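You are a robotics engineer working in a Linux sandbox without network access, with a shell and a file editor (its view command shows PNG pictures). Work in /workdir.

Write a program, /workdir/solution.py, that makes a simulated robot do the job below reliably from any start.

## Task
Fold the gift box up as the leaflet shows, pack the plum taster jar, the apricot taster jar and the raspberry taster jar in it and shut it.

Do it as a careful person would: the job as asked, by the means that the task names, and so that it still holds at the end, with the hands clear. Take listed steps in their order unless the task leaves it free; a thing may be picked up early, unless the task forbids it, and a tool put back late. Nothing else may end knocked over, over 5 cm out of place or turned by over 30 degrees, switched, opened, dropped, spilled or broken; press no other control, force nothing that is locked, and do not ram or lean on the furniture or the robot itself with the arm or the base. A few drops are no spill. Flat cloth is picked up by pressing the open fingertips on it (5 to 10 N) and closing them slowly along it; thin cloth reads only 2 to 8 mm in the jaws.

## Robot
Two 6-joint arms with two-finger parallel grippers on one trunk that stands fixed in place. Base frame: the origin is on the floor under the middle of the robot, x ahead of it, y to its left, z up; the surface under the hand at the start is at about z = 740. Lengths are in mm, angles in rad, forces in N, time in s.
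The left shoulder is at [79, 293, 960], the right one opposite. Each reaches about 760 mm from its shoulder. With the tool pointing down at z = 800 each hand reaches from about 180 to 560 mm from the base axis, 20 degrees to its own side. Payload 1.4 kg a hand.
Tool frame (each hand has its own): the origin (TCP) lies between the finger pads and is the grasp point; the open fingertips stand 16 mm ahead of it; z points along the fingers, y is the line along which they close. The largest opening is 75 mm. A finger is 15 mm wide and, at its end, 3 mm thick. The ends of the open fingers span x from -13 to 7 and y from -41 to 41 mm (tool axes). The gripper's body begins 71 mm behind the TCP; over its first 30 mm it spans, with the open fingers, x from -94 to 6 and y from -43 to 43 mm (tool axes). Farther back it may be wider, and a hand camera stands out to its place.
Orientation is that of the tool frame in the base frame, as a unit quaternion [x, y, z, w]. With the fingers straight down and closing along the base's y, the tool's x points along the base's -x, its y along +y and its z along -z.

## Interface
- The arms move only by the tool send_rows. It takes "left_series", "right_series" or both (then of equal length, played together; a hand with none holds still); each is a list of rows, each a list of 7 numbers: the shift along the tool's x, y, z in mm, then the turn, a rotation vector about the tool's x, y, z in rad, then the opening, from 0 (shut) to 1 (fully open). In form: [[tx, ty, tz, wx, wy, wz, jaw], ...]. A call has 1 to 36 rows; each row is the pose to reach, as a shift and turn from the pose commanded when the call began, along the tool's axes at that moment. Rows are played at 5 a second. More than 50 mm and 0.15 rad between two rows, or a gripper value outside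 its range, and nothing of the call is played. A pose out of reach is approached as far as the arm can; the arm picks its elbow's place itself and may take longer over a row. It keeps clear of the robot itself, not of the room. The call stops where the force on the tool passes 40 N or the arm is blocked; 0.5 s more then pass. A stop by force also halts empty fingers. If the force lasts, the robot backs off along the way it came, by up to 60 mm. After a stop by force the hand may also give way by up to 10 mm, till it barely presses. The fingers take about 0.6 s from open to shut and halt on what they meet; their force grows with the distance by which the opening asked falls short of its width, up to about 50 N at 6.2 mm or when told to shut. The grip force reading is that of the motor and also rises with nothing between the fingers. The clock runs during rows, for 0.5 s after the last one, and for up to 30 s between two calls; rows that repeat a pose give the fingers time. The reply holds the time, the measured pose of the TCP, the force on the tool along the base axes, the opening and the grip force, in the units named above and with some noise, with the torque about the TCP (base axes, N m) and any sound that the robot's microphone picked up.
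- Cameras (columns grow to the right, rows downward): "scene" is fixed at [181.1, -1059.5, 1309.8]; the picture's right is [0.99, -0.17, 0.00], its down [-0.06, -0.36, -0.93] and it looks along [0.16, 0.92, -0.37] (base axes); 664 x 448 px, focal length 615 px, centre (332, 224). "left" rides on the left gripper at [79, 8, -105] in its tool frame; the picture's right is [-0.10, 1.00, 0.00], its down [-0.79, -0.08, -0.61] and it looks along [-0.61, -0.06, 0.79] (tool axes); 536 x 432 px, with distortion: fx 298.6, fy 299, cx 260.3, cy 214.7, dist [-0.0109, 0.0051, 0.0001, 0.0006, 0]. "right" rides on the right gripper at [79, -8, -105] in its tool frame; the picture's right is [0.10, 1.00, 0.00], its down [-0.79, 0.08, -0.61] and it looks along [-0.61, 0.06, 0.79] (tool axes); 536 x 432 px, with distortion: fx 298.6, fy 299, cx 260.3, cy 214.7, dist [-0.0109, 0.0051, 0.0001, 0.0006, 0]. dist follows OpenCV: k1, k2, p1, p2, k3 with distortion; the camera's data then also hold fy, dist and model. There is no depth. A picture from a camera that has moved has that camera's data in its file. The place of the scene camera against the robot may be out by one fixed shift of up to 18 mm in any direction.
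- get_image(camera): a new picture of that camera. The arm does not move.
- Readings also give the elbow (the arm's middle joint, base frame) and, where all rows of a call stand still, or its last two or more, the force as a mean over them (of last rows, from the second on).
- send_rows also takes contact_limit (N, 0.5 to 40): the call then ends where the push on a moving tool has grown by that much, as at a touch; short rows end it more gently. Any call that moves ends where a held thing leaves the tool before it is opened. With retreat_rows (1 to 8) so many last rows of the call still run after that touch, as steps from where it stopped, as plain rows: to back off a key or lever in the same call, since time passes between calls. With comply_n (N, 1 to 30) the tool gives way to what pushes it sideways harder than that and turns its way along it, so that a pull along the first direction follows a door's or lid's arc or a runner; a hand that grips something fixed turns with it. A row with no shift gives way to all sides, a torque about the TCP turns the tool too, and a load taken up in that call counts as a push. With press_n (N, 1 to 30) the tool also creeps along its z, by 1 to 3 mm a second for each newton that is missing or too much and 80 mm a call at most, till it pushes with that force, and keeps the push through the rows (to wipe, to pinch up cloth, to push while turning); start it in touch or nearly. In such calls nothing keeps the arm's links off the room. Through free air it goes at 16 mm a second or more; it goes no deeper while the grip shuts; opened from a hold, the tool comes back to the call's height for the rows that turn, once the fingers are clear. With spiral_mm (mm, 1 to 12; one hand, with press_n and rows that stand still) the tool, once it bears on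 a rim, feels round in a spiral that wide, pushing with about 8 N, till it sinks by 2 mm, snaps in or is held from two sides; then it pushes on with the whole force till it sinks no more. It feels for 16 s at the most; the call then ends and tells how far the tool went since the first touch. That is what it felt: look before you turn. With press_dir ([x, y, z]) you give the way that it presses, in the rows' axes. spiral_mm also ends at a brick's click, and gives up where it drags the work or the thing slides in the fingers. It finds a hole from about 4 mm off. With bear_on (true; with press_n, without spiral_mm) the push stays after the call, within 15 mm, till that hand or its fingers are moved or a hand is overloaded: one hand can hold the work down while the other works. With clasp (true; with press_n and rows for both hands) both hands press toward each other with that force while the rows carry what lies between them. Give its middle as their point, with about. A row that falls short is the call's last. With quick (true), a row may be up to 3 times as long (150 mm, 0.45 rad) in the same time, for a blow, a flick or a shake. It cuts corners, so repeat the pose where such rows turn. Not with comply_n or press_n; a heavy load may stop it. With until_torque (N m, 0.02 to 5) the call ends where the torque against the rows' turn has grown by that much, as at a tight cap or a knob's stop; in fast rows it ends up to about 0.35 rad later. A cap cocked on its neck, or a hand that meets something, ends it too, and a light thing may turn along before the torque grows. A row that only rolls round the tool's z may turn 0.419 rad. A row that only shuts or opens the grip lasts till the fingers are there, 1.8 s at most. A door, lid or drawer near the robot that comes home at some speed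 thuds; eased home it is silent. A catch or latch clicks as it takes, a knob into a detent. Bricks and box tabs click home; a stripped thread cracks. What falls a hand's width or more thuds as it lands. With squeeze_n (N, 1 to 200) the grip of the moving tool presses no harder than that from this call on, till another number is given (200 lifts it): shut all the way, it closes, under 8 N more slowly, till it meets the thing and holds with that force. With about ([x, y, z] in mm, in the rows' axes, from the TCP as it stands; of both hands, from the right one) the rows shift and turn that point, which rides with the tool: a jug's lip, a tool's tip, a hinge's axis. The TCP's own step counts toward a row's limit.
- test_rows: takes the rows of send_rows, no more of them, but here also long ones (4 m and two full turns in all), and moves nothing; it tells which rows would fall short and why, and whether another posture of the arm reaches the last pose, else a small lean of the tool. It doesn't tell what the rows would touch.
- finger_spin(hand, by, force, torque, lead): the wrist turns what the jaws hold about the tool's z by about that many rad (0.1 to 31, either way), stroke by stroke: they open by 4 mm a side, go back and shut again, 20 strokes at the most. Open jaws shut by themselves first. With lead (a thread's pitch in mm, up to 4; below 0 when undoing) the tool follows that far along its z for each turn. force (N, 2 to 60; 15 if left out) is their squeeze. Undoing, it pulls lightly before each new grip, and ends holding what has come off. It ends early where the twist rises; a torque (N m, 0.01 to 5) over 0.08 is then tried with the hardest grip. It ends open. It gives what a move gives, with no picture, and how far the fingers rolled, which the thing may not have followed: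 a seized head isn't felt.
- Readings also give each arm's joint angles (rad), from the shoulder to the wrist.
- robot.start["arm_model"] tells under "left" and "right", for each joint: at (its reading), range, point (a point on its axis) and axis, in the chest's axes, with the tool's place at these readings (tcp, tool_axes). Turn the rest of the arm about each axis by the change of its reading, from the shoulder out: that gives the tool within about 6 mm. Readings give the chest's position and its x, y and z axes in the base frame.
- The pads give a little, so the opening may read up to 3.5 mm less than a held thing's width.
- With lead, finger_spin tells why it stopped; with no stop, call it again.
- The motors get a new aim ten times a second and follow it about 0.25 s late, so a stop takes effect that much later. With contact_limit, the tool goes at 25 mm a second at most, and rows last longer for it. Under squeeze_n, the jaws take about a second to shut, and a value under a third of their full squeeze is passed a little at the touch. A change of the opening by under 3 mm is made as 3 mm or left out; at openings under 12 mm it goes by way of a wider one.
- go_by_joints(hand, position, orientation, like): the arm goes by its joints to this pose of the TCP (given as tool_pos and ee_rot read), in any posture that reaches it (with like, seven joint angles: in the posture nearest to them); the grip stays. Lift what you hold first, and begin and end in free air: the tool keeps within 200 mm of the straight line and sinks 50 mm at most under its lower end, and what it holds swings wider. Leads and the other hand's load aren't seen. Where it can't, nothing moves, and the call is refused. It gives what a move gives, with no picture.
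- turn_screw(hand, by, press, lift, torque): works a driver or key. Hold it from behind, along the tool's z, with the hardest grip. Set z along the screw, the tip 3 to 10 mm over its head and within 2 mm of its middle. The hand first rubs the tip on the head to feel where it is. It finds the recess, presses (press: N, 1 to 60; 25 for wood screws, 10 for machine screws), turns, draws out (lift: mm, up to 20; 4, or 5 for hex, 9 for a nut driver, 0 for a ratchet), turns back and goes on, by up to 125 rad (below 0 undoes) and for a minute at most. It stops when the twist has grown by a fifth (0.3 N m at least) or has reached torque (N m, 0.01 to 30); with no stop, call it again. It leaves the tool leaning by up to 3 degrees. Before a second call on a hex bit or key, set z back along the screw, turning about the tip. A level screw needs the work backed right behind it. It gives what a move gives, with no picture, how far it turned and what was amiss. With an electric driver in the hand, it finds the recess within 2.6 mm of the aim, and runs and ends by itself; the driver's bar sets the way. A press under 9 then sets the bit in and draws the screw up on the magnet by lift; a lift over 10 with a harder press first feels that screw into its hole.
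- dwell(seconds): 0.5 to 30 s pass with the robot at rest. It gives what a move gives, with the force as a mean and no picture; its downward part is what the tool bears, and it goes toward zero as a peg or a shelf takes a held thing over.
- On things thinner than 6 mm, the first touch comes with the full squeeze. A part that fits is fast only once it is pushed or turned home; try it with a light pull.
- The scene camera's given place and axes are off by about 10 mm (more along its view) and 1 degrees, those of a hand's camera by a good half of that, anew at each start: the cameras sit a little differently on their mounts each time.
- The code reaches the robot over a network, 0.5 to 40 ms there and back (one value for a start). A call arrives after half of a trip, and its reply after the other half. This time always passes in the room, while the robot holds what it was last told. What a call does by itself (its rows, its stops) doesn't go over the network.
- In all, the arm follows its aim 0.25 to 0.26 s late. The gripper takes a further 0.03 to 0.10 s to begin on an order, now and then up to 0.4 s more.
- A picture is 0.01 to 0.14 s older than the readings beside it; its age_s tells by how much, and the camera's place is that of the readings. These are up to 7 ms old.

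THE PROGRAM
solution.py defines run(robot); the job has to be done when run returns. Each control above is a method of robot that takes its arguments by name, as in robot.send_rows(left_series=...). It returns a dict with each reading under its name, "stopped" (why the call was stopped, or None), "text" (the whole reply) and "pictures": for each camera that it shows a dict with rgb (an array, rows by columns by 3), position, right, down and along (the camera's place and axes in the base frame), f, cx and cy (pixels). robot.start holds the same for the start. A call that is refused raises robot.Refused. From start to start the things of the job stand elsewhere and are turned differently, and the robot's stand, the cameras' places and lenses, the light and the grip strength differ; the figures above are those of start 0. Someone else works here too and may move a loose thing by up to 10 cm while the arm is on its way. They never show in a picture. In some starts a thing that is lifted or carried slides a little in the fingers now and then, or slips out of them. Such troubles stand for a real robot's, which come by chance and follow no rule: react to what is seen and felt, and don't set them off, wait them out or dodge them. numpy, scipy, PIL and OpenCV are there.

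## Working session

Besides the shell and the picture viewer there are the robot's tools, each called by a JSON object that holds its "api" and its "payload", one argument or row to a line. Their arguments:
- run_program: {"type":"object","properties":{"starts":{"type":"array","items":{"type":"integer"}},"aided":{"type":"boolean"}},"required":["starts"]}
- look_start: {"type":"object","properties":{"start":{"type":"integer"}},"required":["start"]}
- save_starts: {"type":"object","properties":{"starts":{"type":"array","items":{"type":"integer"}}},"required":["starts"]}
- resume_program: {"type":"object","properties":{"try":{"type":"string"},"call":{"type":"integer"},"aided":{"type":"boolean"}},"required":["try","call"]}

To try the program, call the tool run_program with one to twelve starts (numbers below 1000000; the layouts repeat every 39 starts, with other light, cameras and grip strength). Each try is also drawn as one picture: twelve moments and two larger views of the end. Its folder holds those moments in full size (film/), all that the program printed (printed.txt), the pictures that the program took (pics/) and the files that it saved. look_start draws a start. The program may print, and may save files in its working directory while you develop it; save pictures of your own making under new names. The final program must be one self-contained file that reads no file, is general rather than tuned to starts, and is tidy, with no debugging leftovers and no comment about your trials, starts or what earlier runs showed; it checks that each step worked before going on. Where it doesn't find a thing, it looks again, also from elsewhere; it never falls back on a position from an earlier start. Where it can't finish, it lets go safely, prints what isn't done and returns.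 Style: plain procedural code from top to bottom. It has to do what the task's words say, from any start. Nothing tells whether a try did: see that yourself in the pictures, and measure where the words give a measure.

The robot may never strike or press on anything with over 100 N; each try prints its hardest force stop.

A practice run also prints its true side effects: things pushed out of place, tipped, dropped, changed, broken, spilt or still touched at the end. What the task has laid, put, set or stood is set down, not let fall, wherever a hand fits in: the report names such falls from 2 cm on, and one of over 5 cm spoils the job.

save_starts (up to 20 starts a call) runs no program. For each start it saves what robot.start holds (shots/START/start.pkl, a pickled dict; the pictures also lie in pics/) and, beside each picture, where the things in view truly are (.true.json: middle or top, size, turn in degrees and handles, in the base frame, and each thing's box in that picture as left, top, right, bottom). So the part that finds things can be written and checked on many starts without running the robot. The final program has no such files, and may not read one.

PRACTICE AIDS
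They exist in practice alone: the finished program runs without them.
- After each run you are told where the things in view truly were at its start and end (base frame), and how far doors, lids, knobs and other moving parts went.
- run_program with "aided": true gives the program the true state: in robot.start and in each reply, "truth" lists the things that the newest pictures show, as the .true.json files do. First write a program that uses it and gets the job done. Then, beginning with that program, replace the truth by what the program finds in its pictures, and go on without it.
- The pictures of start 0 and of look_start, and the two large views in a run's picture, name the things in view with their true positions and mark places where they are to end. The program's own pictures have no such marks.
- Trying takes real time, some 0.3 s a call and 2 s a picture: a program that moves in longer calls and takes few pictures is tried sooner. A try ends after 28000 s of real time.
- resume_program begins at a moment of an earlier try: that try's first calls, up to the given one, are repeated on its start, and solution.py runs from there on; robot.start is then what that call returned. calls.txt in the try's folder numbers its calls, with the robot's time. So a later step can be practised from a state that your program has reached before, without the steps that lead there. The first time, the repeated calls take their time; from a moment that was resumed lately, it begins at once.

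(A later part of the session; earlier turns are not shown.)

```bash
cd /workdir; cat src/b_move.py src/d_prep.py
```

```text
# ---------------------------------------------------------------- moving
# A waypoint puts the tool's point t at P with the axes R and the jaws' gap, and pushes there with the force F.
# What it leaves out stays as it is. v is the longest step per row and n the least number of rows.

TIP = V(-2, 0, 16)


def to(P=None, R=None, gap=None, F=None, t=None, v=20, n=1):
    return dict(P=P, R=R, gap=gap, F=F, t=t, v=v, n=n)


def at(hand):
    p, R = hand_pose(hand)
    return p + R @ S['aim'][hand]['t']


def take_up_readings(hand):
    """Makes the hand's present pose its aim, as the robot does after a stop."""
    p, R = hand_pose(hand)
    S['sent'][hand] = read_pose(hand)
    S['lag'][hand] = np.zeros(6)
    S['aim'][hand].update(P=p + R @ S['aim'][hand]['t'], R=R, F=ZERO)


def steps(start, waypoints):
    a, out = dict(start), []
    for w in waypoints:
        if w['t'] is not None:
            a.update(P=a['P'] + a['R'] @ (w['t'] - a['t']), t=w['t'])
        b = {key: a[key] if w[key] is None else w[key] for key in a}
        spin = turn_vector(a['R'].T @ b['R'])
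        n = int(np.ceil(max(w['n'], norm(b['P'] - a['P']) / w['v'], norm(spin) / .12, norm(b['F'] - a['F']) / 4) - 1e-6))
        for u in np.arange(1, n + 1) / n:
            out.append({key: a[key] + (b[key] - a[key]) * u for key in ('P', 'gap', 'F', 't')})
            out[-1]['R'] = a['R'] @ turn(spin * u)
        a = b
    return out


def step_joints(hand, step):
    return joints_to_read(hand, step['P'] - step['R'] @ step['t'], step['R'])


def commands(hand, waypoints):
    """The poses to command so that the soft, sticky joints follow the waypoints and press as asked."""
    before, out = step_joints(hand, S['aim'][hand]), []
    for step in steps(S['aim'][hand], waypoints):
        q = step_joints(hand, step)
        S['lag'][hand] = np.clip(S['lag'][hand] + 3 * (q - before), -FRICTION_LAG, FRICTION_LAG)
        give = jacobian(hand, q, step['P']).T @ step['F'] / 1000 / STIFFNESS
        out.append((*chain(hand, within_range(q + S['lag'][hand] + give))[:2], step['gap']))
        before, S['aim'][hand] = q, step
    return out


def bridged(hand, poses):
    """The poses with as many between them as the limit on a row's length asks."""
    (p0, R0), out = S['sent'][hand], []
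    for p, R, gap in poses:
        spin = turn_vector(R0.T @ R)
        n = int(max(norm(p - p0) / 48, norm(spin) / .145)) + 1
        out += [(p0 + (p - p0) * u, R0 @ turn(spin * u), gap) for u in np.arange(1, n + 1) / n]
        p0, R0 = p, R
    return out


def move(plans, carrying=False, **options):
    """Plays {hand: waypoints}; tells whether the move ran to its end."""
    paths = {hand: bridged(hand, commands(hand, waypoints)) for hand, waypoints in plans.items()}
    while paths:
        count, series = min(36, max(map(len, paths.values()))), {}
        for hand, path in paths.items():
            p0, R0 = S['sent'][hand]
            series[hand + '_series'] = [[*map(float, (p - p0) @ R0), *map(float, turn_vector(R0.T @ R)), float(gap / 75)]
                                        for p, R, gap in (path + path[-1:] * count)[:count]]
        S['reply'] = S['robot'].send_rows(**series, **options)
        S['clicks'] += S['reply']['text'].count('click')
        stop = S['reply']['stopped'] or ''
        short = ' '.join(text for key, text in S['reply'].items() if 'out of reach' in key)
        row = re.search(r'row (\d+)', stop or short)
        count = int(row[1]) if row else count
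        for hand, path in paths.items():
            S['sent'][hand] = path[:count][-1][:2]
        paths = {hand: path[count:] for hand, path in paths.items() if path[count:]}
        S['adrift'] |= bool(stop or short)
        if 'held thing left' in stop and not carrying:
            for hand in HANDS:
                poses = paths.get(hand, [(*S['sent'][hand], S['aim'][hand]['gap'])])
                S['sent'][hand] = read_pose(hand)
                paths[hand] = bridged(hand, poses)
        elif stop or short and 'short by 0.0 mm' not in short:
            for hand in HANDS if stop else plans:
                take_up_readings(hand)
            return False
    return True


class Halted(Exception):
    """A move that the following ones depend on has ended early or has missed."""


class Lost(Exception):
    """The box does not show in the pictures."""


def go(hand, *waypoints, **options):
    if not move({hand: waypoints}, **options):
        raise Halted


def missing_force(hand):
    """The level force that it would take to bring the hand from where it is held back to its aim."""
    J = jacobian(hand, step_joints(hand, S['aim'][hand]), S['aim'][hand]['P'])
    return 1000 * np.linalg.solve(J / STIFFNESS @ J.T, (S['aim'][hand]['P'] - at(hand)) * LEVEL) * LEVEL


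def open_jaws(hand, gap):
    S['aim'][hand]['gap'] = gap
    move({hand: [to(n=3)]}, squeeze_n=200)


def swing(hand, P, R):
    """Goes by the joints through free air, which also sets the commanded pose exactly."""
    aim = dict(S['aim'][hand], P=P, R=R, F=ZERO, t=TIP)
    p, R = chain(hand, step_joints(hand, aim))[:2]
    try:
        S['reply'] = S['robot'].go_by_joints(hand=hand, position=p.tolist(), orientation=Rotation.from_matrix(R).as_quat().tolist())
        S['aim'][hand], S['sent'][hand], S['lag'][hand] = aim, (p, R), np.zeros(6)
    except S['robot'].Refused:
        move({hand: [dict(aim, v=45, n=1)]})


def rest(hand, gap=None):
    return to(V(270, 320 * SIDE[hand], 930), DOWN, gap, ZERO, TIP, v=45)


def withdraw():
    """Lets go and brings both hands out of the box's way, first along their fingers, then up."""
    move({hand: [to(F=ZERO)] for hand in HANDS})
    for hand in sorted(HANDS, key=lambda hand: -at(hand)[2]):
        if 3 < opening(hand) < 65:
            open_jaws(hand, opening(hand) + 10)
        P = S['aim'][hand]['P'] - 60 * S['aim'][hand]['R'][:, 2]
        if norm(P - rest(hand)['P']) > 80:
            move({hand: [to(P), to(P * LEVEL + 970 * UP, tool(0, 25), t=TIP, v=30)]})
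        move({hand: [to(V(330, 280 * SIDE[hand], 970), tool(0, 20), v=45), rest(hand)]})


def wake(robot):
    S.update(robot=robot, reply=robot.start, sent={}, lag={}, mount={}, clicks=0, latched={}, packed={}, vacant=[], adrift=False,
             aim={hand: dict(gap=75., t=TIP) for hand in HANDS})
    first_belief()
    for hand in HANDS:
        take_up_readings(hand)
        S['mount'][hand] = fit_mount(robot.start['pictures'][hand], *read_pose(hand), opening(hand))


# ---------------------------------------------------------------- the jars

GRIP_HEIGHT = 35


def bearing(hand, place):
    d = place[:2] - shoulder(hand)[:2]
    return np.degrees(np.arctan2(d[1], d[0]))


def distance(hand, place):
    return np.linalg.norm(place[..., :2] - shoulder(hand)[:2], axis=-1)


def hand_for(jar):
    return 'left' if jar[1] > -30 else 'right'


def pick(hand, jar, pitch):
    """Looks at the jar from close by and grips it; gives the place under the jaws, or None if it is not in them."""
    for _ in range(3):
        heading = rz(bearing(hand, jar))
        R = heading @ tool(0, pitch)
        move({hand: [to(jar + GRIP_HEIGHT * UP - 80 * R[:, 2], R, 75, ZERO, ZERO, v=45), to()]})
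        jar, before = find_jar_near(snap(hand), jar), jar; st(f'jar {jar} {before}')
        if jar is None:
            S['vacant'].append(before)
        if jar is None or hand_for(jar) != hand and distance(hand, jar) > 520:
            break
        if norm(jar - before) < 20:
            place = jar - 3 * heading[:, 0]
            if grasp(hand, place + GRIP_HEIGHT * UP, R):
                return place
            break
    back_off(hand)
    return None


def grasp(hand, P, R):
    if move({hand: [to(P - 45 * R[:, 2], R), to(P - 12 * R[:, 2], v=15), to(P, v=6), to()]}):
        move({hand: [to(gap=0, n=2), to(n=3)]}, squeeze_n=30); st('picked', hand)
    return holding(hand)


def holding(hand):
    return 33 < opening(hand) < 50


def back_off(hand):
    open_jaws(hand, 75)
    move({hand: [to(at(hand) + 80 * UP, F=ZERO), rest(hand)]})


def carry(hand, jar, way):
    """Carries the jar along the way; where that is stopped, it puts the jar back. Tells whether it has arrived."""
    R = S['aim'][hand]['R']
    arrived = move({hand: way}, carrying=True) and holding(hand); st('carried', hand)
    if not arrived and holding(hand):
        move({hand: [to(at(hand) * LEVEL + 850 * UP), to(jar + 110 * UP, R), *set_down(jar + GRIP_HEIGHT * UP)]}, carrying=True)
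    move({hand: [to(F=ZERO)]})
    return arrived


def set_down(P):
    return [to(P + 8 * UP, v=12), to(P - 2 * UP, v=4), to(F=-2 * UP), to()]


def parked(jar):
    return abs(jar[1]) > 395 and jar[0] > 320 and 356 < distance(hand_for(jar), jar) < 520


def gap_to_way(place, a, b):
    u = np.clip(((place - a) * (b - a)).sum(-1) / (((b - a) ** 2).sum(-1) + 1), 0, 1)
    return np.linalg.norm(place - a - (b - a) * u[..., None], axis=-1)


def carrying_height(jar, goal, others):
    return GRIP_HEIGHT + (47 if any(gap_to_way(other, jar, goal) < 80 for other in others) else 16)


def park(jar, others):
    """Carries a jar, low over the table, to the nearest free place beside the room that the folding needs."""
    hand = hand_for(jar)
    reach, pitch = distance(hand, ROOM), np.interp(distance(hand, jar), (230, 300, 465, 610), (-6, 10, 10, 42))
    good = (cv2.erode(S['free'], np.ones((17, 17))) > 0) & (np.abs(ROOM[..., 1] * SIDE[hand] - 490) <= 70) & (ROOM[..., 0] >= 340)
    good &= (reach > 372) & (reach < min(495, 455 + 4 * pitch))
    cost = np.linalg.norm(ROOM - jar, axis=2) + 1e4 * ~good
    for other in others:
        cost += 1e4 * (np.linalg.norm(ROOM - other, axis=2) < 110) + 100 * (gap_to_way(other, jar, ROOM) < 90)
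    goal = ROOM.reshape(-1, 3)[cost.argmin()]
    jar = pick(hand, jar, pitch) if cost.min() < 1e4 else None
    if jar is not None:
        lift = carrying_height(jar, goal, others)
        carry(hand, jar, [to(jar + lift * UP, F=UP, v=12), to(goal + lift * UP, rz(bearing(hand, goal)) @ tool(0, pitch), v=30),
                          *set_down(goal + GRIP_HEIGHT * UP)])
        back_off(hand)


def clear_the_room():
    for _ in range(8):
        jars = sorted(jars_on_table(3), key=lambda jar: (parked(jar), distance(hand_for(jar), jar)))
        if len(jars) < 3 or parked(jars[0]):
            break
        go_to_rest()
        park(jars[0], jars[1:])
    go_to_rest()
    return len(jars) == 3 and parked(jars[0])


# ---------------------------------------------------------------- placing the flat blank

PRESS_POINTS = V(*[(x, y, 3) for x in (-115, -70, 0, 70, 115) for y in (-80, -30, 30, 80)],
                 *[(x, 0, 3) for x in (-190, -150, 150, 190)], *[(x, y, 3) for x in (-60, 0, 60) for y in (130, 180, 235)])


def placed(pose, points):
    return V(pose[0], pose[1], TABLE) + points @ rz(pose[2]).T


def between(a, b, shift, spin):
    """The pose on the way from a to b, with these shares of the hub's shift and of the turn about the hub."""
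    yaw = a[2] + spin * wrap(b[2] - a[2])
    return V(*((1 - shift) * placed(a, HUB) + shift * placed(b, HUB) - rz(yaw) @ HUB)[:2], yaw)


def off_by(goal):
    return max(norm(S['x'][:2] - goal[:2]), 3.5 * abs(wrap(S['x'][2] - goal[2])))


def room_round(pose):
    return S['room'][cell(placed(pose, np.vstack([RIMS[name][0] for name in PANELS])))].min()


def plan_drag(goal):
    """The longest part of the way that two fingers can make without the blank meeting anything, and their points."""
    start = S['x'][BOX]
    ends = [between(start, goal - V(short, 0, 0), shift, spin)
            for short in (0, 30) for shift in (0, .3, .6, 1) for spin in (0, .25, .5, .75, 1)]
    for end in sorted(ends, key=lambda end: norm(placed(goal, HUB) - placed(end, HUB)) + 3.5 * abs(wrap(goal[2] - end[2]))):
        way = [between(start, end, u, u) for u in np.linspace(0, 1, 7)]
        P = V(*[placed(pose, PRESS_POINTS) for pose in way])
        alone = {hand: np.min([545 - distance(hand, P), P[..., 0] - max(275, S['near'] + 20), P[..., 1] * SIDE[hand] + 60], axis=(0, 1))
                 for hand in HANDS}
        apart = P[:, :, None] - P[:, None]
        score = np.minimum(np.minimum(apart[..., 1] / 2 - 65, np.linalg.norm(apart, axis=3) - 170).min(0),
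                           np.minimum(alone['left'][:, None], alone['right']))
        if off_by(end) > 8 and score.max() > 0 and min(map(room_round, way)) >= min(room_round(start), 10):
            return end, PRESS_POINTS[list(np.unravel_index(score.argmax(), score.shape))]
    return None, None


def drag(end, points, force=9):
    start = S['x'][BOX]
    count = int(np.linalg.norm(placed(end, points) - placed(start, points), axis=1).max() / 10) + 2
    way = V(*[placed(between(start, end, u, u), points) for u in np.linspace(0, 1, count + 1)])
    down, across, up = {}, {}, {}
    for hand, path in zip(HANDS, way.transpose(1, 0, 2)):
        pitches = np.interp(path[:, 0], (280, 340), (0, 10)) + np.clip((distance(hand, path) - 440) / 4, 0, 25)
        axes = [rx(-8 * SIDE[hand]) @ rz(bearing(hand, P) / 2) @ tool(0, pitch) for P, pitch in zip(path, pitches)]
        down[hand] = [to(path[0] + 70 * UP, axes[0], 0, ZERO, TIP, v=45), *touch_down(path[0], force)]
        across[hand] = [to(b - 3 * UP, R, F=force * (.42 * (b - a) / max(norm(b - a), 3) - UP), v=45)
                        for a, b, R in zip(path, path[1:], axes[1:])] + [to(n=2)]
        up[hand] = [to(F=ZERO, n=2), to(path[-1] + 70 * UP), rest(hand)]
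    if move(down) and move(across):
        for _ in range(3):
            st('dragged', 'left'); st('dragged', 'right')
            lagging = [hand for hand in HANDS if (S['aim'][hand]['P'] - at(hand)) @ unit(S['aim'][hand]['F'] * LEVEL) > 5]
            if not lagging:
                break
            move({hand: [to(F=S['aim'][hand]['F'] + np.clip(.6 * missing_force(hand), -2, 2), n=3), to()] for hand in lagging})
    move(up)
    S['x'][BOX] = end


def working_pose():
    """In front of the robot with the lid to one side, so that the hands can work on both long walls."""
    best = max(390, S['near'] + 80)
    return min((V(x, -s * np.interp(x, (380, 410), (35, 15)), 90 - 90 * s) for s in (1, -1) for x in np.arange(best, 355, -5)),
               key=lambda pose: abs(wrap(pose[2] - S['x'][2])) + best - pose[0] + 30 * max(0, 16 - room_round(pose)))


def place_blank():
    goal = working_pose(); st(f'goal {goal}')
    for tolerance in (14, 14, 14, 18, 22, 26, 30, 30):
        if off_by(goal) < tolerance and S['x'][0] > 353:
            break
        end, points = plan_drag(goal); st(f'drag {end} {points is not None and points[:, :2].ravel()}')
        if end is None:
            break
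        attempt(drag, end, points)
    return off_by(goal) < 35
```

```bash
cd /workdir; cat src/d_fold.py src/e_side.py
```

```text
# ---------------------------------------------------------------- folding
# The work frame is the box's own, turned by quarter turns to lie nearest to the base frame. Its flaps then point
# to the left and right, and each is worked by the hand of its side. `out` counts toward that hand's side.

def work_axes():
    return rz((S['x'][2] + 45) % 90 - 45)


def spot(hand, ahead, out, z):
    return on_box(0, 0, 0) + work_axes() @ V(ahead, out * SIDE[hand], z)


def push(hand, ahead, out, up):
    return work_axes() @ V(ahead, out * SIDE[hand], up)


def leaning(hand, pitch, inward, yaw=0):
    """The fingers point ahead by `pitch` and toward the other hand's side by `inward`."""
    return work_axes() @ tool(yaw * SIDE[hand], pitch, -inward * SIDE[hand])


def outer_tip(hand, gap):
    return TIP + V(0, SIDE[hand] * gap / 2, 0)


def inner_tip(hand, gap):
    return TIP - V(0, SIDE[hand] * gap / 2, 0)


def touch_down(P, force):
    return [to(P + 15 * UP), to(P - 3 * UP, v=4.5), to(), to(F=-force * UP)]


def hold(hand, ahead, out, R, force=14, z=3):
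    P = spot(hand, ahead, out, z)
    go(hand, to(P + 80 * UP, R, 0, ZERO, TIP, v=45), *touch_down(P, force))


def arc(hand, ahead, crease, angle, radius, moment=0, z=1.5):
    """The waypoint on the underside of a flap that stands at this angle, pushing with the crease's moment."""
    s, c = sincos(angle)
    return dict(P=spot(hand, ahead, crease + radius * c + 1.5 * s, z + radius * s - 1.5 * c),
                F=push(hand, 0, -s, c) * moment / radius)


def face(name, x, y, z, angle, force=0):
    """The waypoint at a point of a panel folded to this angle, pushing on its outer face."""
    angles = S['x'][FOLDS]
    angles[CREASES.index(name)] = angle
    R, t = folded(angles)[name]
    return dict(P=on_box(*(R @ V(x, y, z) + t)), F=box_axes() @ R[:, 2] * force)


def prise(hand, ahead, pin_at, edge, pitch, roll):
    """Bends a flat flap up a little: one finger pins the card by its crease, the other grips its edge and rolls."""
    grip = edge - pin_at
    wide = min(75, grip + 11)
    go(hand, to(spot(hand, ahead, pin_at, 80), leaning(hand, pitch, 4), wide, ZERO, inner_tip(hand, wide), v=45),
       to(spot(hand, ahead, pin_at, 28)), to())
    if fit_box([snap(hand)], S['x'], (8, 4, 2)) < 30:
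        return back_off(hand)
    pin = spot(hand, ahead, pin_at, 3)
    go(hand, *touch_down(pin, 10), to(pin - 3 * UP, gap=grip - 3, t=inner_tip(hand, grip), n=3), to(n=2), squeeze_n=20); st('shut', hand)
    held = opening(hand)
    go(hand, to(gap=held - 4, F=push(hand, 0, -2, -18)), to(n=2), to(R=leaning(hand, pitch, -6), gap=held - 7, n=5),
       to(R=leaning(hand, pitch, -roll), gap=held - 11, n=(roll - 6) / 4), squeeze_n=15); st('rolled', hand)
    S['aim'][hand]['gap'] = min(75, opening(hand) + 12)
    go(hand, to(F=ZERO), to(pin + 35 * UP), to(spot(hand, ahead, edge + 20, 90), t=TIP, v=35), rest(hand), squeeze_n=200)


def edge_height(name):
    R, t = folded(S['x'][FOLDS])[name]
    return (OUTLINES[name] @ R.T + t)[:, 2].max()


def wedge(hand, ahead, edge):
    return [to(spot(hand, ahead, edge + 30, 70), leaning(hand, 5, 45), 40, ZERO, outer_tip(hand, 40), v=45),
            to(spot(hand, ahead, edge + 14, 14)),
            to(spot(hand, ahead, edge + 10, 1.5), v=5), to(spot(hand, ahead, edge - 8, 1.5), v=5)]


def press_crease(hand, ahead, radius, pitch):
    """Presses an over-folded wall down from above, which sets its crease, and lets it rise again."""
    go(hand, to(arc(hand, ahead, 54, 143, radius)['P'], leaning(hand, pitch, 16), F=push(hand, 0, -1, -9)),
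       to(arc(hand, ahead, 54, 152, radius)['P'], F=push(hand, 0, -3, -24)), to(n=6)); st('pressed', hand)
    if in_box(at(hand))[2] < 8:
        raise Halted
    go(hand, to(**arc(hand, ahead, 54, 143, radius, 200)),
       *[to(**arc(hand, ahead, 54, a, radius), R=leaning(hand, pitch, 30)) for a in (130, 115, 100, 88)])


def hold_base(hand, force):
    hold(hand, 20, 35, leaning(hand, 1, 50), force)


def leave_base(hand):
    go(hand, to(F=ZERO), to(spot(hand, 20, 50, 14)), to(spot(hand, 20, 200, 70), v=35), rest(hand))


def lift_lid(hand):
    """Swings lid and back wall up together, so that a finger fits behind the wall when they have sprung back."""
    hold_base(OTHER[hand], 12); st('hold', OTHER[hand])
    go(hand, *wedge(hand, -10, 263)); st('under', hand)
    go(hand, *[to(**arc(hand, -10, 54, a, r, 190), v=30) for a, r in (
        (2, 201), (5, 200), (10, 199), (16, 198), (24, 196), (32, 194), (40, 191), (50, 188), (60, 185), (70, 185),
        (80, 185), (90, 185), (100, 185), (108, 185))]); st('108', hand)
    go(hand, to(F=ZERO), *[to(**arc(hand, -10, 54, a, r), v=40) for a, r in ((95, 187), (80, 190), (65, 195), (60, 225), (58, 260))],
       to(spot(hand, -10, 290, 200), v=40), rest(hand))
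    leave_base(OTHER[hand])


def fold_back_wall(hand):
    hold_base(OTHER[hand], 14); st('hold', OTHER[hand])
    go(hand, to(spot(hand, -10, 270, 100), leaning(hand, 5, 65), 0, ZERO, TIP, v=40), to(spot(hand, -10, 125, 35), v=30),
       *[to(**arc(hand, -10, 54, a, 50, 200 * min(1, (a - 40) / 50)), R=leaning(hand, 5, 65 - (a - 50) * .35))
         for a in range(50, 141, 10)], to(F=push(hand, 0, -1, -6))); st('140', hand)
    leave_base(OTHER[hand]); st('alone', hand)
    press_crease(hand, -10, 49, 10)
    go(hand, to(spot(hand, -10, 110, 55), leaning(hand, 5, 50)), to(spot(hand, -10, 220, 90), v=35), rest(hand))


def over_lid(hand):
    """Waypoints from the hand's rest, over the standing lid, to above the base."""
    return [to(V(330, 250 * SIDE[hand], 1000), tool(0, 20), v=45), to(spot(hand, 10, -5, 240), leaning(hand, 33, 4), v=45),
            to(spot(hand, 15, -15, 170), leaning(hand, 24, 3), v=45), to(spot(hand, 5, -13, 90), leaning(hand, 16, -4), v=45),
            to(spot(hand, 5, 6, 40), leaning(hand, 7, -3))]


def fold_front_wall(hand):
    other = OTHER[hand]
    go(other, to(gap=0), *over_lid(other), to(R=leaning(other, 2, -1)),
       *touch_down(spot(other, 5, 7, 3), 23)); st('hold', other)

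    def sweep(a, r, moment):
        gap = max(20, 40 - a / 4)
        return to(**arc(hand, -26, 54, a, r, moment), R=leaning(hand, min(25, 5 + a / 5), min(58, 45 + a / 8), min(25, a / 4)),
                  gap=gap, t=outer_tip(hand, gap))

    go(hand, *wedge(hand, -26, 108)); st('under', hand)
    go(hand, *[sweep(a, max(43, 48 - a / 6), 195) for a in (8, 16, 24, 32, *range(40, 151, 10))],
       to(F=push(hand, 0, -2, -13)), to()); st('140', hand)
    go(other, to(F=ZERO), *over_lid(other)[::-1], rest(other)); st('alone', hand)
    press_crease(hand, -26, 46, 8)
    go(hand, to(spot(hand, -26, 68, 75)), to(spot(hand, -26, 130, 100), v=35), rest(hand))


def lid_hand():
    return 'left' if abs(wrap(S['x'][2])) < 90 else 'right'


def raise_long_walls():
    back, front, back_set, front_set = lid_hand(), OTHER[lid_hand()], False, False
    calibrate()
    survey()
    for _ in range(14):
        if edge_height('front') < 8.5:
            attempt(prise, front, 22, 46, 108.7, 12, 32, expect={'front': 11})
        elif edge_height('tuck') < 8 and fold('back') < 28:
            attempt(prise, back, -10, 205.7, 264, 15, 32, expect={'tuck': 12})
        elif fold('back') < 28:
            attempt(lift_lid, back, expect={'back': 43, 'lid': 2, 'tuck': 15})
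        elif fold('front') < 40 and not (back_set and fold('back') > 76):
            back_set = attempt(fold_back_wall, back, expect={'back': 83, 'lid': 2, 'tuck': 15, 'left back ear': -10, 'right back ear': -10})
        elif not (front_set and fold('front') > 76):
            front_set = attempt(fold_front_wall, front, expect={'front': 85, 'left front ear': -10, 'right front ear': -10})
        else:
            break
    return min(fold('front'), fold('back')) > 70


def carry_box(hand, goal):
    """Takes the box by its front wall and slides it to the goal."""
    start, grip, turned = S['x'][BOX], V(-40 * SIDE[hand], -57, 46 if S['packed'] else 28), wrap(goal[2] - S['x'][2])
    pitch = np.interp(start[0], (340, 400), (3, 18)) if abs(turned) > 45 else 0
    R = rz(start[2] - 90 + 90 * SIDE[hand])
    go(hand, *over_lid(hand)[:2 if pitch else 0], to(on_box(*grip) + 70 * UP, R @ tool(0, pitch), 50, ZERO, TIP, v=45), to(on_box(*grip)), to())
    go(hand, to(gap=0, n=4), squeeze_n=20); st('gripped', hand)
    way = []
    for u in (1 - np.cos(np.linspace(.3, np.pi, 20))) / 2:
        x, y = start[:2] + (goal - start)[:2] * u ** 2
        way.append(to(placed((x, y, start[2] + turned * u), grip + UP), rz(turned * u) @ R @ tool(0, pitch * (1 - u))))
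    go(hand, *way, to(n=2)); st('turned', hand)
    go(hand, to(gap=50, n=3), to(S['aim'][hand]['P'] + 70 * UP), to(spot(hand, -90, 120, 150), v=35), rest(hand), squeeze_n=200)
    S['x'][BOX] = goal


def centre_box(tolerance=22):
    """Sets the box before the robot with its lid away from it, so that each hand has one of its sides."""
    goal, hand = V(max(410, S['near'] + 78), -15, -90), lid_hand()
    for _ in range(3):
        if off_by(goal) < tolerance:
            break
        attempt(carry_box, hand, goal)
    return off_by(goal) < 45


def fold_ear(hand, wall):
    name, s, d = f'{hand} {wall} ear', SIDE[hand], 1 if wall == 'back' else -1

    def sweep(a, force):
        tilt = max(0, a - 100) * .2 * d + 13 * (d > 0)
        return to(**face(name, -s * np.interp(a, (30, 90), (137, 133)), d * np.interp(a, (90, 170), (77, 68)), -6, a, force),
                  R=work_axes() @ tool(-90 * s, tilt, -s * np.interp(a, (40, 110), (53, 45))))

    P = face(name, -s * 137, d * 77, -22, fold(name))['P']
    go(hand, to(P + push(hand, 0, 60, 50), sweep(0, 0)['R'], 0, ZERO, TIP, v=45), to(P),
       *[sweep(a, 1.4) for a in range(-10, 171, 15)], to(n=2)); st('ear', hand)
    go(hand, *[sweep(a, 0) for a in (145, 125, 105, 85, 65)], to(spot(hand, 0, 190, 80), v=35))


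def fold_side_ears(hand, walls):
    for wall in walls:
        fold_ear(hand, wall)


def draw_walls_in(hand):
    """Sets the long walls upright: the fingers' edges draw both ears together, bearing more on the back one, then on the front one."""
    R = work_axes() @ rz(-5 * SIDE[hand]) @ tool(90 * SIDE[hand], 0, -52 * SIDE[hand])
    go(hand, to(spot(hand, 0, 190, 110), leaning(hand, 10, 45)), to(spot(hand, 0, 150, 100), R, 70, t=V(-19, 0, -3), v=45))
    for wide, tilt in ((72, 4), (62, -1)):
        go(hand, to(spot(hand, 0, 99, 70), ry(tilt) @ R, wide, n=2), to(), to(spot(hand, 0, 99, 50), v=5), to(F=-7 * UP),
           to(spot(hand, 0, 99, 45), gap=30, n=7), to()); st('in', hand)
        go(hand, to(F=ZERO), to(spot(hand, 0, 99, 70)))
    go(hand, to(spot(hand, 0, 170, 100), v=35), to(spot(hand, 0, 190, 110), leaning(hand, 10, 45), t=TIP), rest(hand))


def hold_box(hand, force=16):
    hold(hand, -8, 45, leaning(hand, 22, 12), force)


def leave_box(hand):
    return [to(F=ZERO), to(spot(hand, -14, 45, 90), v=30), to(spot(hand, -60, 130, 150), v=45), rest(hand)]


def raise_side(hand):
    go(hand, *wedge(hand, 0, 204)); st('under', hand)
    go(hand, *[to(**arc(hand, 0, 98.3, a, r, 110), v=30) for a, r in (
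        (3, 97), (8, 96), (15, 95), (24, 94), (34, 93), (45, 92), (56, 92), (67, 92), (78, 92), (90, 92))]); st('97', hand)
    go(hand, to(F=ZERO), *[to(**arc(hand, 0, 98.3, a, r), v=40) for a, r in ((75, 96), (60, 102), (48, 110), (45, 150))],
       to(spot(hand, 0, 260, 140), t=TIP, v=35))


def on_side(hand, out, z, gap, lean, outward=0, up=0, **pace):
    """The waypoint of the inner finger's tip, with the jaws astride a side wall."""
    return to(spot(hand, -2, out, z), leaning(hand, 22, lean), gap, push(hand, 0, outward, up), inner_tip(hand, gap), **pace)


def roll_side(hand):
    """One finger rolls the wall top and the inner wall over the ears; the other ends behind the outer wall."""
    finger, clicks = functools.partial(on_side, hand), S['clicks']
    go(hand, to(spot(hand, 0, 250, 70), leaning(hand, 10, 55), 0, ZERO, TIP, v=45), finger(180, 25, 0, 62, v=30),
       finger(162, 31, 0, 62), finger(152, 44, 0, 60, -1, 1), finger(137, 58, 10, 58, -1.2, .8),
       finger(120, 66, 20, 58, -1.4), finger(102, 68, 30, 58, -1.8, -.5), finger(97, 68, 32, 58, -6, -2, n=3),
       finger(91, 66, 32, 58, -6, -5, n=2), finger(87, 61, 32, 58, -4, -9, n=2))
    go(hand, finger(83, 53, 32, 58, -3, -20, n=3), to(n=3)); st('ridge', hand)
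    for _ in range(3):
        if S['clicks'] > clicks:
            break
        go(hand, finger(82, 53, 34, 50, -2, -7), finger(76, 50, 36, 36, -1, -5), finger(70, 43, 38, 20, 0, -4),
           finger(69, 32, 38, 8, .5, -3), finger(74, 24, 30, 0, 1, -3), finger(82, 22, 20, 0, 0, -1)); st('c', hand)
        slide_tabs_home(hand)
        go(hand, finger(84, 36, 17, 4, -1.5), finger(82, 48, 22, 28, -2), finger(82, 58, 32, 58, -2.5)); st('back', hand)
        press_wall_top(hand)
    leave_side(hand)


def press_wall_top(hand):
    go(hand, on_side(hand, 80, 60, 42, 58, -2), on_side(hand, 80, 51, 42, 58, -3, -20, n=3), to(n=3)); st('set', hand)


def leave_side(hand):
    go(hand, to(F=ZERO), to(spot(hand, -10, 115, 95)), to(spot(hand, -10, 190, 110), v=40))


def level_wall_top(hand):
    go(hand, on_side(hand, 190, 110, 42, 58, v=45), on_side(hand, 105, 85, 42, 58, v=30), on_side(hand, 82, 70, 42, 58))
    press_wall_top(hand)
    leave_side(hand)


def slide_tabs_home(hand):
    """Pinches the double wall lightly and slides down it, which takes the inner wall along till its tabs click."""
    clicks = S['clicks']
    for gap in (8, 8.2, 7.8, 8.4, 8):
        go(hand, to(spot(hand, -2, 95, 36), gap=gap, F=ZERO, t=V(-8, 0, 4)), to(n=4)); st(f"pinch {S['reply'][hand + '_finger_force']}", hand)
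        if S['reply'][hand + '_finger_force'] < 22:
            go(hand, to(F=-14 * UP), to(spot(hand, 4, 95, 33), F=-26 * UP, n=4), to(n=2)); st('slid', hand)
            go(hand, to(spot(hand, -2, 95, in_box(at(hand))[2] + 4), F=ZERO))
        open_jaws(hand, 15); st('open', hand)
        if S['clicks'] > clicks:
            break
        go(hand, to(spot(hand, -2, 95, 36), v=8))


def prise_side(hand):
    attempt(prise, hand, 0, 150, 213.2, 23, 42, expect={f'{hand} top': 1, f'{hand} inner': 14})


def with_box_held(hand, action, *args):
    hold_box(OTHER[hand]); st('hold', OTHER[hand])
    action(hand, *args)
    move({hand: [rest(hand)], OTHER[hand]: leave_box(OTHER[hand])})


def fold_ears():
    for hand in HANDS:
        for _ in range(3):
            if edge_height(f'{hand} inner') < 7:
                prise_side(hand)
    for hand in HANDS:
        for _ in range(3):
            walls = [wall for wall in ('front', 'back') if fold(f'{hand} {wall} ear') < 65]
            if walls:
                attempt(with_box_held, hand, fold_side_ears, walls, expect={f'{hand} {wall} ear': 83 for wall in walls})
    for least in (95, 78, 75):
        if min(fold('front'), fold('back') - 4) < least:
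            attempt(draw_walls_in, 'right', expect={'front': 86, 'back': 85})
    return min(fold(name) for name in CREASES if 'ear' in name) > 55


def fold_side(hand):
    names = [f'{hand} outer', f'{hand} top', f'{hand} inner']
    for _ in range(7):
        clicks = S['clicks']
        if fold(names[0]) >= 28:
            attempt(with_box_held, hand, roll_side, expect=lambda: dict(zip(names, (90, 90, 88) if S['clicks'] > clicks else (70, 50, 20))))
        elif edge_height(names[2]) >= 7:
            attempt(with_box_held, hand, raise_side, expect=dict(zip(names, (40, 3, 8))))
        else:
            prise_side(hand)
        if S['clicks'] > clicks and fold(names[0]) > 80:
            S['latched'].update({names[1]: 93, names[2]: 87, f'{hand} front ear': 90, f'{hand} back ear': 90})
            attempt(with_box_held, hand, level_wall_top)
            return True
    return False


def fold_sides():
    return fold_side('right') and fold_side('left')
```

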